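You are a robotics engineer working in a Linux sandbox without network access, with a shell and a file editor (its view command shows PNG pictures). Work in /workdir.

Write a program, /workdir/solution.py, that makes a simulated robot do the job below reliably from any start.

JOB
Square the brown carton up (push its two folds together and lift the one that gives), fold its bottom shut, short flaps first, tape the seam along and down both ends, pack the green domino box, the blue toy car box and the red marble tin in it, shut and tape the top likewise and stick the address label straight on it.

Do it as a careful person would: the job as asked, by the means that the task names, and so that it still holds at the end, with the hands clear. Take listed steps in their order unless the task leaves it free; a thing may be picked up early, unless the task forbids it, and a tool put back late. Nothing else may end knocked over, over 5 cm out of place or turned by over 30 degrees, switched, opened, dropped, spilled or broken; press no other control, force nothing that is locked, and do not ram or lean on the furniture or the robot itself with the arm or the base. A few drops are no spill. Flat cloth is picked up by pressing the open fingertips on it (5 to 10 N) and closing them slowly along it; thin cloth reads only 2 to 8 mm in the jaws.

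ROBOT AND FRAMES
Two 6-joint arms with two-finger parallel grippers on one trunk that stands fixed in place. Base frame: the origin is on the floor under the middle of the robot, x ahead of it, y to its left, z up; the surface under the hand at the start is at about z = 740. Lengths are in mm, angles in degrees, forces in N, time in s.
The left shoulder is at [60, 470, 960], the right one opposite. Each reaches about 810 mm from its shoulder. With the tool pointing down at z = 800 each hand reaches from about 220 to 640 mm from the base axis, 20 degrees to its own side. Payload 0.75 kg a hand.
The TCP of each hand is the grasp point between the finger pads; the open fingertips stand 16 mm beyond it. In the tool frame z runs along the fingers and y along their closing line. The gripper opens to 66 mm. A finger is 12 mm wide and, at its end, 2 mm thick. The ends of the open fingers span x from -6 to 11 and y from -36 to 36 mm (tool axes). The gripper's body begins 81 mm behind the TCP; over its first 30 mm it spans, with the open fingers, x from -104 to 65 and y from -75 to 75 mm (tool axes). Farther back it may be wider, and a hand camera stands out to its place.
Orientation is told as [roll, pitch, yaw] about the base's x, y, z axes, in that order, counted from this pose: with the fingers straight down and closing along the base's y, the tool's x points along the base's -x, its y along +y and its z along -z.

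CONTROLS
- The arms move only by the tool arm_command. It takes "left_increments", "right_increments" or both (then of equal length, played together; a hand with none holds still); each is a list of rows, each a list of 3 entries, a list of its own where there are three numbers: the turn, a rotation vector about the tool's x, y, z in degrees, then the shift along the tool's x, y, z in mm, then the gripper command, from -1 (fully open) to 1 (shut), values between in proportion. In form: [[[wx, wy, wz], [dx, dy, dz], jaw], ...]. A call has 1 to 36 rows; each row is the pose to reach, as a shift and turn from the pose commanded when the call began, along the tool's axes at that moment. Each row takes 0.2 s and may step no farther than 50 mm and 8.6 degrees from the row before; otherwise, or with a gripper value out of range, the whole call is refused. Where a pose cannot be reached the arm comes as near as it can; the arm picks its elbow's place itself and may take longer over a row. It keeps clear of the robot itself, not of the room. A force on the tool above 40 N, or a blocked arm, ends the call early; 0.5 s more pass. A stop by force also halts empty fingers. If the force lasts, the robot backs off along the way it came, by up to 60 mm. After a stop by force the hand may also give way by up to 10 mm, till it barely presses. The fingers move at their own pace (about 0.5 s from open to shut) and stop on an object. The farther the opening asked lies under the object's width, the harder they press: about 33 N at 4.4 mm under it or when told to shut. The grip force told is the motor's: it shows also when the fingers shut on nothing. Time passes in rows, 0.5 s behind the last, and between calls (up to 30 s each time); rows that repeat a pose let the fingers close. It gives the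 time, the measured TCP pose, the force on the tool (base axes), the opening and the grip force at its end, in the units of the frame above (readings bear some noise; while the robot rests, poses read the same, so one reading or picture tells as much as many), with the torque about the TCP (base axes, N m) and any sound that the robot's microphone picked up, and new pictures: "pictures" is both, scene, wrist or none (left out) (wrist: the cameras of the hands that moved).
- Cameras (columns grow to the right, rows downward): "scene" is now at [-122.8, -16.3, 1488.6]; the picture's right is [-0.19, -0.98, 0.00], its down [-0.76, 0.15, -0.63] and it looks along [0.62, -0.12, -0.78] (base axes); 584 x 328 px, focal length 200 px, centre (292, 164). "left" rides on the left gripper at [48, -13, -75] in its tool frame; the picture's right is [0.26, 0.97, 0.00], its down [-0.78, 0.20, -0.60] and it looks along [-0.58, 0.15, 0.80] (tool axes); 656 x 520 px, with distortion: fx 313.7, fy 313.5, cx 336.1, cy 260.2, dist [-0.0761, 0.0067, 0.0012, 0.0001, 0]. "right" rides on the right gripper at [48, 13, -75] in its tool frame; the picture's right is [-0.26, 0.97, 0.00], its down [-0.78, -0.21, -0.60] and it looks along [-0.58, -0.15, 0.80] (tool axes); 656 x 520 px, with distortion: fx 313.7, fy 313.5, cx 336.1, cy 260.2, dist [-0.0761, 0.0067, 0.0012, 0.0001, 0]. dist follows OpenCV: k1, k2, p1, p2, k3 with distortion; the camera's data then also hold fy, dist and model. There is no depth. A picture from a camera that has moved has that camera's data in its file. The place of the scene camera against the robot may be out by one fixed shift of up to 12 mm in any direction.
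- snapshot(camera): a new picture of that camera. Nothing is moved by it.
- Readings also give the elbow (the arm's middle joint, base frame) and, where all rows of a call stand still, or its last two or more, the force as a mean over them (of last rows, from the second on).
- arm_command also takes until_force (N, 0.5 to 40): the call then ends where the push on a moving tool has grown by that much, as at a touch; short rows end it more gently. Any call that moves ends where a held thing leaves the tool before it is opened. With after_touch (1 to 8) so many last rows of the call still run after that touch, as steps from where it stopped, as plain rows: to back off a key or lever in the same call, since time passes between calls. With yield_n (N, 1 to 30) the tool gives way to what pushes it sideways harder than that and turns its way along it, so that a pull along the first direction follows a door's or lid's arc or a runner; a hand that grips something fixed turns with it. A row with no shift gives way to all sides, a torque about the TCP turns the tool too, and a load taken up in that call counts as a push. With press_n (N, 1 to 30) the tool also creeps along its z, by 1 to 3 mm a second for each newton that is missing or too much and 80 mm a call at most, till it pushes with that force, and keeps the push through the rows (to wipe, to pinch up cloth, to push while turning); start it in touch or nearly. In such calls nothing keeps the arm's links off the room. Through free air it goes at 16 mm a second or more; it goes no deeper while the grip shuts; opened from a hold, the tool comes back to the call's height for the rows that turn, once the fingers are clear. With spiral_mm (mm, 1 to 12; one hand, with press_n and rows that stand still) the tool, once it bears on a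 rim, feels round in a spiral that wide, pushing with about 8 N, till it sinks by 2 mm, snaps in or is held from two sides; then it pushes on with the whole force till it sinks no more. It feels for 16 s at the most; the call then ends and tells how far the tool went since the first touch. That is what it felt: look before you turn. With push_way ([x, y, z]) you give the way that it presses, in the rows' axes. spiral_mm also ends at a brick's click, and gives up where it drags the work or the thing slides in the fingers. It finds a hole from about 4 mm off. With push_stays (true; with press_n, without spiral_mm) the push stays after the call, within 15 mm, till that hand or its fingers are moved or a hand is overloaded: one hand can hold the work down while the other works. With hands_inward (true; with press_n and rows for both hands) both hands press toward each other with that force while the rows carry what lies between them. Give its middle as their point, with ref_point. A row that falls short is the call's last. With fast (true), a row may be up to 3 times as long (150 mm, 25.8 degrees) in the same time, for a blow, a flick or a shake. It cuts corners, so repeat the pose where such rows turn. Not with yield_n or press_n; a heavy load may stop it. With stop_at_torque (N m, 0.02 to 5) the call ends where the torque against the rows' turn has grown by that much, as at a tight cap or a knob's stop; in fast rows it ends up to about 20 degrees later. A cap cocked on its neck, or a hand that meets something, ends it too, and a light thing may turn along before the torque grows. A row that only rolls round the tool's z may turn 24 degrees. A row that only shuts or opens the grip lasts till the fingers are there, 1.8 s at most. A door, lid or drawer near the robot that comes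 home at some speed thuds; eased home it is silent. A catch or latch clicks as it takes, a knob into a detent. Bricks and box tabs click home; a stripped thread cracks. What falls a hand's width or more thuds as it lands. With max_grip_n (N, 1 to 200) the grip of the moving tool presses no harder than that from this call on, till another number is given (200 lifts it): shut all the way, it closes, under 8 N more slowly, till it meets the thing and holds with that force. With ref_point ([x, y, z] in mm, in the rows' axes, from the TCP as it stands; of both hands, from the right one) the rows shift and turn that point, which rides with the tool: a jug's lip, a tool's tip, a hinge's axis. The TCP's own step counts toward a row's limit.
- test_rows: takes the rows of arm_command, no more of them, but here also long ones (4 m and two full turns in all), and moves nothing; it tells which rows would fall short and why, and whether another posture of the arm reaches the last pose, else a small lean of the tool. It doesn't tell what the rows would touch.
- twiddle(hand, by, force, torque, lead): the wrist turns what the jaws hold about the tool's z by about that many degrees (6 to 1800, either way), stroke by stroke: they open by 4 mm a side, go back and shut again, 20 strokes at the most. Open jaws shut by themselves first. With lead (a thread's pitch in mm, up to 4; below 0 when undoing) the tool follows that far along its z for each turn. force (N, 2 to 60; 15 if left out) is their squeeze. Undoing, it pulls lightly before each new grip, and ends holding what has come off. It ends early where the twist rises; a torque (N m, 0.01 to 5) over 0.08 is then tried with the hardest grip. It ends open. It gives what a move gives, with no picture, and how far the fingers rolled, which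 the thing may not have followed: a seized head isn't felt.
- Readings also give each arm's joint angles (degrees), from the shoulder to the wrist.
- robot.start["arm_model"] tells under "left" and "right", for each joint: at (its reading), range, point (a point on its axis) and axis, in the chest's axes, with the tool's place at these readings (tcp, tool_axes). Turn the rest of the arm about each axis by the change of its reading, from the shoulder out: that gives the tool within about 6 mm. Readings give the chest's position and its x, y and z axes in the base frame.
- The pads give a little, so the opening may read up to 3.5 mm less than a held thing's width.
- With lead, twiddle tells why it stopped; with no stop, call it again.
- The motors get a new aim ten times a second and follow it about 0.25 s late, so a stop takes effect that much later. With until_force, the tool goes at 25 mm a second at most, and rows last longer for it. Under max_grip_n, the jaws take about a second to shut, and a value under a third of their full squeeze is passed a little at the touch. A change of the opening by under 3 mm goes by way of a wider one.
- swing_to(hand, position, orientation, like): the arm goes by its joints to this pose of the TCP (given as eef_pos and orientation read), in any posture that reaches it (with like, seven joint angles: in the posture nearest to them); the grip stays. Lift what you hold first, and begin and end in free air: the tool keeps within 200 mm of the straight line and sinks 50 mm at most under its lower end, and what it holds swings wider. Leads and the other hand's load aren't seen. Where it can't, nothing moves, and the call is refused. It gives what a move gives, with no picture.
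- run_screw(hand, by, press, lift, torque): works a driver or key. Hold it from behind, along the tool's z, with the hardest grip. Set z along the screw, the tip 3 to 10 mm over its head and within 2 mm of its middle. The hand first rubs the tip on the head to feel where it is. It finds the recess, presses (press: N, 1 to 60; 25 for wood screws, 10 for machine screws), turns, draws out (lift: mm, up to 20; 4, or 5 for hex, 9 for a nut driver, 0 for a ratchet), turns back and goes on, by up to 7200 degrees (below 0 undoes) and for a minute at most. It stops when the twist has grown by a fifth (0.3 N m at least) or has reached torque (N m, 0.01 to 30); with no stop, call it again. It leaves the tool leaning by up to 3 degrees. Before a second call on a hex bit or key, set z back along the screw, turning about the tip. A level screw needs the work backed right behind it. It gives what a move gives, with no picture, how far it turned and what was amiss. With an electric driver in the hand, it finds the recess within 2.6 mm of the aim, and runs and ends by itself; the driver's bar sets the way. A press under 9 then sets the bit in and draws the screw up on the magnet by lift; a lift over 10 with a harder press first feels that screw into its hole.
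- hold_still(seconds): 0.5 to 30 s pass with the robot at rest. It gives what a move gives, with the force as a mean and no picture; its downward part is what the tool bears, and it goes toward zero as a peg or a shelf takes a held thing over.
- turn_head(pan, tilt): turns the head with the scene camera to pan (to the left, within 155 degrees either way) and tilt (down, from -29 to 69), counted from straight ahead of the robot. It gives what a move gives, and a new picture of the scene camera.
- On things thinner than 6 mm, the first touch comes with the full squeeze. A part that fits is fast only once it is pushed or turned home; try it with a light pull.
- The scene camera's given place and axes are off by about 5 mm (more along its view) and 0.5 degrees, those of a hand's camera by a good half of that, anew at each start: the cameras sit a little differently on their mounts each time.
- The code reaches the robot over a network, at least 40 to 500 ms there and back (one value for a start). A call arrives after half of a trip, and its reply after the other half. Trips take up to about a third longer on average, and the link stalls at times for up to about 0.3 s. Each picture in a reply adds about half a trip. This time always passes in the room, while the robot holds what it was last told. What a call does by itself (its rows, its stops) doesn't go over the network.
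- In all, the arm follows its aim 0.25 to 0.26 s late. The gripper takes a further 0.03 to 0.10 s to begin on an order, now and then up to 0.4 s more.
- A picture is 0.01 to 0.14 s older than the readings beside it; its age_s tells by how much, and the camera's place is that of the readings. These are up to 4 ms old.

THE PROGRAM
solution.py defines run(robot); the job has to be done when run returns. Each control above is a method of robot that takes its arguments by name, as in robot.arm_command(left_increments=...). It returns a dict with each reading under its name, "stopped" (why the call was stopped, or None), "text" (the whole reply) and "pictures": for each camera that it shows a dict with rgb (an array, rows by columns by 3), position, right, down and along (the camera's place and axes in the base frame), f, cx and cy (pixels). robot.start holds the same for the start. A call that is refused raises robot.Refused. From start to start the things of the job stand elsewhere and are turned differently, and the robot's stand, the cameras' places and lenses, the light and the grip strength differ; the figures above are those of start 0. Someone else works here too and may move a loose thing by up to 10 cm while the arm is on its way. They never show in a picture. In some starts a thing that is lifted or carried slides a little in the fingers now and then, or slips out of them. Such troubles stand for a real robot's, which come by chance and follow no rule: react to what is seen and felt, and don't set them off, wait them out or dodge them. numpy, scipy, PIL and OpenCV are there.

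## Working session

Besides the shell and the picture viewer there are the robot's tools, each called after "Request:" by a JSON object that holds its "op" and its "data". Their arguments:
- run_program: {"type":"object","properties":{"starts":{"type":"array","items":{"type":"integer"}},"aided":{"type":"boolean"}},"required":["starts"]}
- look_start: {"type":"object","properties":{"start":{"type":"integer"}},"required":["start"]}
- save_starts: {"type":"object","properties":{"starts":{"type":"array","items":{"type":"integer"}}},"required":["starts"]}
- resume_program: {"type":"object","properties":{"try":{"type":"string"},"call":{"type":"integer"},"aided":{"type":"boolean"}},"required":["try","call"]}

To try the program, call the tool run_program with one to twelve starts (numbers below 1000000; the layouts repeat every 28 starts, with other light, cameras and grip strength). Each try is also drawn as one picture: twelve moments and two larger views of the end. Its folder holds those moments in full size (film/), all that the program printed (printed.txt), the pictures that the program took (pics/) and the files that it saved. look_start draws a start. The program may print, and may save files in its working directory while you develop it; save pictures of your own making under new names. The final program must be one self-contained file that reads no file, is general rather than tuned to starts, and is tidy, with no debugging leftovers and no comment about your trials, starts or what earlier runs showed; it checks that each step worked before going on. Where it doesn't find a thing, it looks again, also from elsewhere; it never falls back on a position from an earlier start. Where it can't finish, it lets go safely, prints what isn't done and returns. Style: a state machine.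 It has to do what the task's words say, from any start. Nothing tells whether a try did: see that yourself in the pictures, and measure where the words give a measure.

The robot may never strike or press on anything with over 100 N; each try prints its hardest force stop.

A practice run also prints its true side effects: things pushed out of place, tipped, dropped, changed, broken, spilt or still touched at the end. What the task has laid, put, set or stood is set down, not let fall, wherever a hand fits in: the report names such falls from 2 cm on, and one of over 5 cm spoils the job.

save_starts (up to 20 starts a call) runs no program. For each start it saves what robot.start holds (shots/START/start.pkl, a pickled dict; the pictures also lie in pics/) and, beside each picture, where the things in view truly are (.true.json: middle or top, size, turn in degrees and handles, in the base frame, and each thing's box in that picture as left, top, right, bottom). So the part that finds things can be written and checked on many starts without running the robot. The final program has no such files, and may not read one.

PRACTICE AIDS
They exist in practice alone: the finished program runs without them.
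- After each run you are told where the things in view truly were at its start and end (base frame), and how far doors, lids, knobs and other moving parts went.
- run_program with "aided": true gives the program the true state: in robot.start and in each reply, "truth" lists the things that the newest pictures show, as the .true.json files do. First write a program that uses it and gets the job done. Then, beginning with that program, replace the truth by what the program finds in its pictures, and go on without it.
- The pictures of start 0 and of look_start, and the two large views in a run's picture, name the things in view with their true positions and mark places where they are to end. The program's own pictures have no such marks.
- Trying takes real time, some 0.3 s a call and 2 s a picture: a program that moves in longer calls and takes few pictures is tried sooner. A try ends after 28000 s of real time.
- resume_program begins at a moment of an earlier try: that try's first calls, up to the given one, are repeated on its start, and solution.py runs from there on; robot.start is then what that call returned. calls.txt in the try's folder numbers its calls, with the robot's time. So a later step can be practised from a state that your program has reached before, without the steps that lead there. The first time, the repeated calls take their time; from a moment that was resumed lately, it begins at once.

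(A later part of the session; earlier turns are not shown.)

```bash
cd /workdir/runs; ls | tail -28 | tr '\n' ' '; echo; for d in $(ls -d 0[45]*); do if grep -q -E 'domino|marble tin|pinch|left out' $d/printed.txt; then echo "== $d"; grep -v '^ *$' $d/printed.txt | cut -c1-170 | head -34; fi; done | tail -130; ls 061_start0 061_start0/pics | head -30; head -5 061_start0/calls.txt | cut -c1-200
```

```text
054_start7 055_start7 056_start7 057_start7 058_start7 059_start7 060_start7 061_start0 061_start12 061_start22 061_start25 061_start7 061_start8 ba_0.pkl ba_7.pkl cal_0.pk cal_12.pk cal_22.pk cal_25.pk cal_7.pk cal_8.pk sight_0.pk sight_12.pk sight_22.pk sight_25.pk sight_7.pk sight_8.pk truecams.pk 
press #153 roller [ 477.2 -141.6  863.4] F [ 6.  1. -5.] gap 21.6 err [ 2.9 -1.1 -2. ] [-90.3 -20.1  -2.2]
    K [132.1  -1.6 123.4] ['green domino box', 'blue toy car box', 'red marble tin', 'address label', 'red tape gun']  #153 [366.2 -68.2] 876.0 -33 90 bb=90 fb=90 ft=1 lb
up #154 roller [ 476.4 -141.8  916.6] F [ 3. -0. -9.] gap 21.6 err [ 2.  -0.3 -2.6] [-91.3 -20.2  -1.8]
    K [131.6  -2.2 176.6] ['green domino box', 'blue toy car box', 'red marble tin', 'address label', 'red tape gun']  #154 [366.2 -68.2] 876.0 -33 90 bb=90 fb=90 ft=1 lb
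edge 30 #156 roller [ 475.4 -143.9  919.2] F [ 9.  2. -4.] gap 21.6 err [ 1.7 -1.2 -2.3] [-91.3 -19.8  -2.6]
    K [131.9  -4.6 179.2] ['green domino box', 'blue toy car box', 'red marble tin', 'address label', 'red tape gun']  #156 [366.2 -68.2] 876.0 -33 90 bb=90 fb=90 ft=1 lb
edge 60 #157 roller [ 473.7 -145.8  919. ] F [10.  2. -3.] gap 21.6 err [ 2.3 -1.1 -2. ] [-90.8 -20.5  -2.3]
    K [131.6  -7.1 179. ] ['green domino box', 'blue toy car box', 'red marble tin', 'address label', 'red tape gun']  #157 [366.2 -67.2] 876.0 -33 90 bb=90 fb=90 ft=1 lb
edge 90 #158 roller [ 472.4 -147.4  919.8] F [10.  3. -2.] gap 21.6 err [ 2.5 -0.6 -2.5] [-90.7 -19.5  -2.5]
    K [131.3  -9.2 179.8] ['green domino box', 'blue toy car box', 'red marble tin', 'address label', 'red tape gun']  #158 [366.2 -67.2] 876.0 -33 90 bb=90 fb=90 ft=1 lb
  #159 heard: rip, rip
top #159 roller [ 444.9 -127.8  934.1] F [7. 3. 3.] gap 23.4 err [ 1.5  3.1 -3.5] [-88.6 -26.6  -0.4]
    K [ 97.5  -7.7 194.1] ['green domino box', 'blue toy car box', 'red marble tin', 'address label', 'red tape gun']  #159 [366.2 -67.2] 876.0 -33 90 bb=90 fb=90 ft=1 lb
  #161 heard: rip, rip
top #161 roller [397.1 -92.7 935.6] F [-2. -6.  1.] gap 23.4 err [ 2.1  2.  -4.4] [-88.3 -26.5  -1.1]
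    K [ 38.4  -4.2 195.6] ['green domino box', 'blue toy car box', 'red marble tin', 'address label', 'red tape gun']  #161 [366.2 -67.2] 876.0 -33 90 bb=90 fb=90 ft=1 lb
== 051_start7
green domino box 49.7
lifted #221 t474 l [381.6 189.  842.5] e [-0.7 -0.5 -3. ] [ 0.1  0.2 -0. ] q [ 48  23 104 -19  51  87] F [ 3 -3 -2] gap 49.7
    before [-0.7  1.2 -1. ]
    green domino box #226 [-43.4 -44.1  37. ] -1 25  #226 [382.  -56.8] 792.0 -36 90 bb=90 bt=1 fb=90 lb=90 rw=92
    green domino box #227 [-41.2 -43.7  34. ] 0 25  #227 [382.  -56.8] 792.0 -36 90 bb=90 bt=1 fb=90 lb=90 rw=92
down #227 t490 l [337.1 -70.3 789.6] e [-1.7  0.1  1.4] [-0.1  0.  -0. ] q [57 49 71 27 39  7] F [0 2 7] gap 49.7
    green domino box #228 [-41.2 -48.7  25. ] 1 0  #228 [382.  -56.8] 792.0 -36 90 bb=90 bt=1 fb=90 lb=90 rw=92
    green domino box #230 [-41.2 -48.7  25. ] 1 0  #230 [382.  -56.8] 792.0 -36 90 bb=90 bt=1 fb=90 lb=90 rw=92
  #235 stopped in row 6 (right hand): the force on the tool passed its limit at 47 N (the readings are from after the stop); the commanded pose is now the measured one
red marble tin 0.0
lifted #237 t512 r [ 301.7 -448.4  867. ] e [ 2.  -0.4  6.2] [-0.4 -1.3 -0.6] q [ -1   5 127   8  68  16] F [-3  0  0] gap 0.0
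    before [ 0.1 -1.2 -1. ]
    red marble tin #240 [ 158.6 -323.8   26. ] -37 0  #240 [382.  -56.8] 792.0 -36 90 bb=90 bt=1 fb=90 lb=90 rw=92
    red marble tin #241 [ 158.6 -323.8   26. ] -37 0  #241 [382.  -56.8] 792.0 -36 90 bb=90 bt=1 fb=90 lb=90 rw=92
down #241 t523 r [328.2  -2.8 814.2] e [-1.2  0.9 -1.5] [0.  0.  0.2] q [52 43 74 26 59 72] F [1 1 2] gap 0.0
    red marble tin #244 [ 158.6 -323.8   26. ] -37 0  #244 [382.  -56.8] 792.0 -36 90 bb=90 bt=1 fb=90 lb=90 rw=92
blue toy car box 43.2
lifted #254 t548 l [469.2 357.9 839.7] e [-1.5  0.  -9.1] [ 0.6  1.  -0.1] q [  6  21 110  28  45 -84] F [ 0  0 -1] gap 43.2
    before [-1.  -0.4 -1.4]
    blue toy car box #257 [14.7  1.8 36. ] -1 0  #257 [382.  -56.8] 792.0 -36 90 bb=90 bt=1 fb=90 lb=90 rw=92
    blue toy car box #259 [-11.1   1.6  27. ] 0 0  #259 [372.  -54.8] 792.0 -36 90 bb=90 bt=1 fb=90 lb=90 rw=92
down #259 t563 l [373.2 -48.7 784.9] e [-0.  -2.1  2.1] [-0.3 -0.1 -0.5] q [ 62  50  66 -13  44  33] F [-2  6 13] gap 43.2
    green domino box #262 [-51.4 -58.6  25. ] -5 0  #262 [372.  -54.8] 792.0 -36 90 bb=90 bt=1 fb=90 rb=90 rw=92
    red marble tin #262 [ 158.6 -323.8   26. ] -37 0  #262 [372.  -54.8] 792.0 -36 90 bb=90 bt=1 fb=90 rb=90 rw=92
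    blue toy car box #262 [-10.3   2.2  27. ] 0 0  #262 [372.  -54.8] 792.0 -36 90 bb=90 bt=1 fb=90 rb=90 rw=92
== 052_start7
red marble tin [294.0, -446.0, 766.0]
  #237 stopped in row 3 (right hand): the force on the tool passed its limit at 50 N (the readings are from after the stop); the commanded pose is now the measured one
red marble tin 0.2
lifted #239 t512 r [ 301.8 -449.2  865.7] e [ 2.2 -1.1  4.8] [ 0.1 -0.4 -2.3] q [ -1   5 127   8  68  16] F [ 0  0 -1] gap 0.2
    red marble tin #243 [ 156.2 -312.    26. ] -39 0  #243 [382.  -56.8] 792.0 -36 90 bb=90 bt=1 lb=90 rw=92
    red marble tin #244 [ 156.2 -312.    26. ] -39 0  #244 [382.  -56.8] 792.0 -36 90 bb=90 bt=1 lb=90 rw=92
down #244 t525 r [329.4  -2.6 815.2] e [-1.   0.5 -0.7] [0.2 0.  0.2] q [52 43 74 26 59 72] F [2 1 2] gap 0.2
    red marble tin #247 [ 156.2 -312.    26. ] -39 0  #247 [382.  -56.8] 792.0 -36 90 bb=90 bt=1 lb=90 rw=92
blue toy car box [471.0, 357.0, 760.0]
blue toy car box 42.8
lifted #259 t554 l [473.2 354.3 841.1] e [ 0.7  1.6 -7.9] [0.2 0.5 0.3] q [  8  21 108  25  45 -80] F [ 2  0 -1] gap 42.8
    blue toy car box #263 [18.2  5.6 34. ] 0 0  #263 [382.  -56.8] 792.0 -36 90 bb=90 bt=1 lb=90 rw=92
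    blue toy car box #264 [-9.6  6.4 27. ] 0 0  #264 [381.  -56.8] 792.0 -36 90 bb=90 bt=1 lb=90 rw=92
    blue toy car box #265 [-9.6  6.4 27. ] 0 0  #265 [381.  -56.8] 792.0 -36 90 bb=90 bt=1 lb=90 rw=92
down #265 t570 l [381.  -49.2 786.4] e [-0.6 -1.4 -0.4] [ 0.   0.1 -0.3] q [ 61  52  62 -11  48  31] F [-1  4 12] gap 42.8
    green domino box #268 [-47.3 -50.6  25. ] -6 0  #268 [381.  -56.8] 792.0 -36 90 bb=90 bt=1 fb=90 rb=90 rw=92
    red marble tin #268 [ 157.  -311.4   26. ] -39 0  #268 [381.  -56.8] 792.0 -36 90 bb=90 bt=1 fb=90 rb=90 rw=92
    blue toy car box #268 [-8.2  6.2 27. ] 0 0  #268 [381.  -56.8] 792.0 -36 90 bb=90 bt=1 fb=90 rb=90 rw=92
== 053_start7
red marble tin [294.0, -446.0, 766.0]
  low [325.0, -404.0, 766.0]
red marble tin [325.0, -404.0, 766.0]
  low [325.0, -404.0, 766.0]
  down True [325.0, -404.0, 766.0]
red marble tin 54.2
lifted #244 t517 r [ 331.1 -406.1  861.8] e [ 0.5 -0.   0.9] [-0.2 -0.3  0.1] q [  7  11 120  10  69  21] F [-2  0 -3] gap 54.2
    red marble tin #247 [-77.3  40.   87. ] -50 12  #247 [382.  -56.8] 792.0 -36 90 bb=90 bt=-6 lb=90 rw=92
    red marble tin #248 [-77.4  43.6  86. ] -50 14  #248 [382.  -56.8] 792.0 -36 90 bb=90 bt=-7 lb=90 rw=92
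down #248 t528 r [343.4  15.8 851.4] e [13.6 17.2 52. ] [ 6.1 -4.5  1.3] q [52 41 72 27 58 71] F [ 2  1 29] gap 54.2
    red marble tin #251 [-77.6  55.8  33. ] -49 0  #251 [382.  -56.8] 792.0 -36 90 bb=90 lb=90 rw=92
blue toy car box [471.0, 357.0, 760.0]
  low [471.0, 357.0, 760.0]
  down True [471.0, 357.0, 760.0]
blue toy car box 43.1
lifted #260 t551 l [473.5 353.2 848.8] e [ 1.   0.5 -0.3] [ 0.1 -0.2  0.1] q [  8  20 108  25  45 -80] F [ 3  0 -2] gap 43.1
    blue toy car box #262 [18.   4.2 40. ] 0 1  #262 [382.  -56.8] 792.0 -36 90 bb=90 lb=90 rw=92
    blue toy car box #263 [-9.6  6.4 33. ] 0 0  #263 [382.  -56.8] 792.0 -36 90 bb=90 lb=90 rw=92
    blue toy car box #264 [-8.8  7.  31. ] 0 1  #264 [382.  -56.8] 792.0 -36 90 bb=90 lb=90 rw=92
down #264 t564 l [382.3 -49.5 788.9] e [1.8 0.1 3.2] [-0.1 -0.4  0. ] q [ 61  52  62 -12  48  32] F [1 3 5] gap 43.1
    green domino box #267 [-46.4 -50.   25. ] -5 0  #267 [382.  -56.8] 792.0 -36 90 bb=90 fb=90 rb=90 rw=92
    red marble tin #267 [-77.6  55.8  33. ] -49 0  #267 [382.  -56.8] 792.0 -36 90 bb=90 fb=90 rb=90 rw=92
    blue toy car box #267 [-8.8  7.  27. ] 0 0  #267 [382.  -56.8] 792.0 -36 90 bb=90 fb=90 rb=90 rw=92
== 054_start7
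start #270 [382.  -56.8] 792.0 -36 90 lb=90 rw=92
90 #274 [382.  -56.8] 792.0 -36 90 bb=90 lb=90 lt=88 rt=79 rw=92
126 #275 [382.  -56.8] 792.0 -36 90 bb=90 lb=90 lt=122 rt=86 rw=92
down #275 t592 l [328.5  16.6 861.1] e [ 1.5 -3.6  8.2] [-1.  -0.7 -0.3] q [  69   26  112 -104   26  127] F [-2  4  8] gap 0.1
down #275 t592 r [ 484.5 -109.   832.3] e [1.5 1.6 5.6] [ 0.6 -0.4 -0.2] q [ 39  39  77   5  49 -18] F [1 1 7] gap 66.1
pinch #276 [380.  -57.8] 792.0 -36 90 bb=90 lb=90 lt=157 rt=87 rw=92
    15.4
out #281 [380.  -57.8] 792.0 -36 90 bb=90 lb=90 lt=88 rt=87 rw=92
45 #283 [407.7 -26.4] 792.0 -25 90 bb=90 ft=5 lb=90 lt=88 rt=88 rw=92
99 #284 [422.2  -3. ] 792.0 -19 90 bb=90 ft=2 lb=90 lt=87 rt=88 rw=92
flat #284 t613 r [349.1 -84.9 855.7] e [1.6 0.7 6.4] [ 0.5 -0.5 -0. ] q [ 53  18 116   3  10  86] F [-2 -6 12] gap 0.1
left out #286 [422.2  -3. ] 792.0 -19 90 bb=90 ft=2 lb=90 lt=87 rt=52 rw=92
45 #288 [426.5  -6.6] 792.0 -22 90 bb=90 bt=-1 ft=1 lb=90 lt=87 rt=56 rw=92
99 #289 [426.5  -6.6] 792.0 -22 90 bb=90 bt=2 ft=1 lb=90 lt=87 rt=91 rw=92
flat #289 t626 l [365.6   3.3 854.8] e [ 2.6 -0.6  4.5] [-0.7 -0.4  0.3] q [47 43 68 31 66 89] F [2 2 8] gap 0.1
rest #291 [425.5  -6.6] 792.0 -22 90 bb=90 bt=1 ft=1 lb=90 lt=87 rt=53 rw=92
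== 055_start7
near #276 [382.  -56.8] 792.0 -36 90 bb=90 lb=90 lt=123 rt=98 rw=92
  #277 stopped in row 4 (right hand): the held thing left the tool; the commanded pose is now the measured one
  #279 stopped in row 1 (right hand): the held thing left the tool; the commanded pose is now the measured one
pinch #281 [379.  -57.8] 792.0 -36 90 bb=90 lb=90 lt=160 rt=97 rw=92
    15.8
out #286 [379.  -57.8] 792.0 -36 90 bb=90 lb=90 lt=98 rt=96 rw=92
18 #288 [388.  -48.4] 792.0 -32 90 bb=90 ft=7 lb=90 lt=98 rt=95 rw=92
45 #289 [407.3 -18.7] 792.0 -24 90 bb=90 ft=6 lb=90 lt=98 rt=95 rw=92
== 056_start7
start #270 [382.  -56.8] 792.0 -36 90 lb=90 rw=92
90 #274 [382.  -56.8] 792.0 -36 90 bb=90 lb=90 lt=90 rt=80 rw=92
126 #275 [382.  -56.8] 792.0 -36 90 bb=90 lb=90 lt=123 rt=101 rw=92
down #275 t592 l [349.4  47.1 849. ] e [ 1.6 -1.3  1.1] [-0.7  0.1  0.5] q [  64   25  117 -114   24  135] F [0 1 7] gap 66.1
down #275 t592 r [ 483.8 -110.2  831. ] e [0.8 0.4 4.3] [ 0.2 -0.2 -0.1] q [ 39  39  77   5  49 -18] F [-1  0  7] gap 65.9
  #276 stopped in row 4 (right hand): the held thing left the tool; the commanded pose is now the measured one
pinch #278 [378.  -55.8] 792.0 -36 90 bb=90 lb=90 lt=162 rt=100 rw=92
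    13.2
out #283 [378.  -55.8] 792.0 -36 90 bb=90 lb=90 lt=95 rt=99 rw=92
18 #286 [378.2 -53.7] 792.0 -37 90 bb=90 ft=13 lb=90 lt=95 rt=98 rw=92
45 #287 [378.2 -53.7] 793.0 -37 90 bb=90 ft=44 lb=90 lt=95 rt=98 rw=92
90 #289 [378.2 -53.7] 792.0 -37 90 bb=90 ft=90 lb=90 lt=95 rt=98 rw=92
flat #289 t618 r [303.8 -56.4 858.5] e [1.5 1.5 0.6] [ 0.8 -0.1  0. ] q [ 61  17 116 -20  11 115] F [ 5  8 18] gap 0.1
left out #292 [378.2 -53.7] 792.0 -37 90 bb=90 ft=90 lb=90 lt=95 rt=90 rw=92
45 #295 [378.2 -53.7] 792.0 -37 90 bb=90 bt=35 ft=90 lb=90 lt=95 rt=90 rw=92
99 #296 [378.2 -53.7] 792.0 -37 90 bb=90 bt=77 ft=90 lb=90 lt=95 rt=90 rw=92
flat #296 t637 l [354.7   7.  873.2] e [-1.1 -8.8 22.2] [-3.  -0.5  0.1] q [47 39 73 33 64 87] F [ 0 -4  9] gap 0.0
rest #298 [377.  -53.8] 792.0 -36 90 bb=90 bt=39 ft=53 lb=90 lt=95 rt=89 rw=92
061_start0:
cal0_l.pk
cal0_l.png
cal0_r.pk
cal0_r.png
cal1_l.pk
cal1_l.png
cal1_r.pk
cal1_r.png
cal2_l.pk
cal2_l.png
cal2_r.pk
cal2_r.png
cal3_l.pk
cal3_l.png
cal3_r.pk
cal3_r.png
cal4_l.pk
cal4_l.png
cal4_r.pk
cal4_r.png
cal5_l.pk
cal5_l.png
cal5_r.pk
cal5_r.png
cal6_l.pk
cal6_l.png
cal6_r.pk
cal6_r.png
cal7_l.pk
1 3.5 s arm_command
2 6.3 s arm_command
3 6.4 s snapshot
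4 9.9 s arm_command
5 9.9 s snapshot
```

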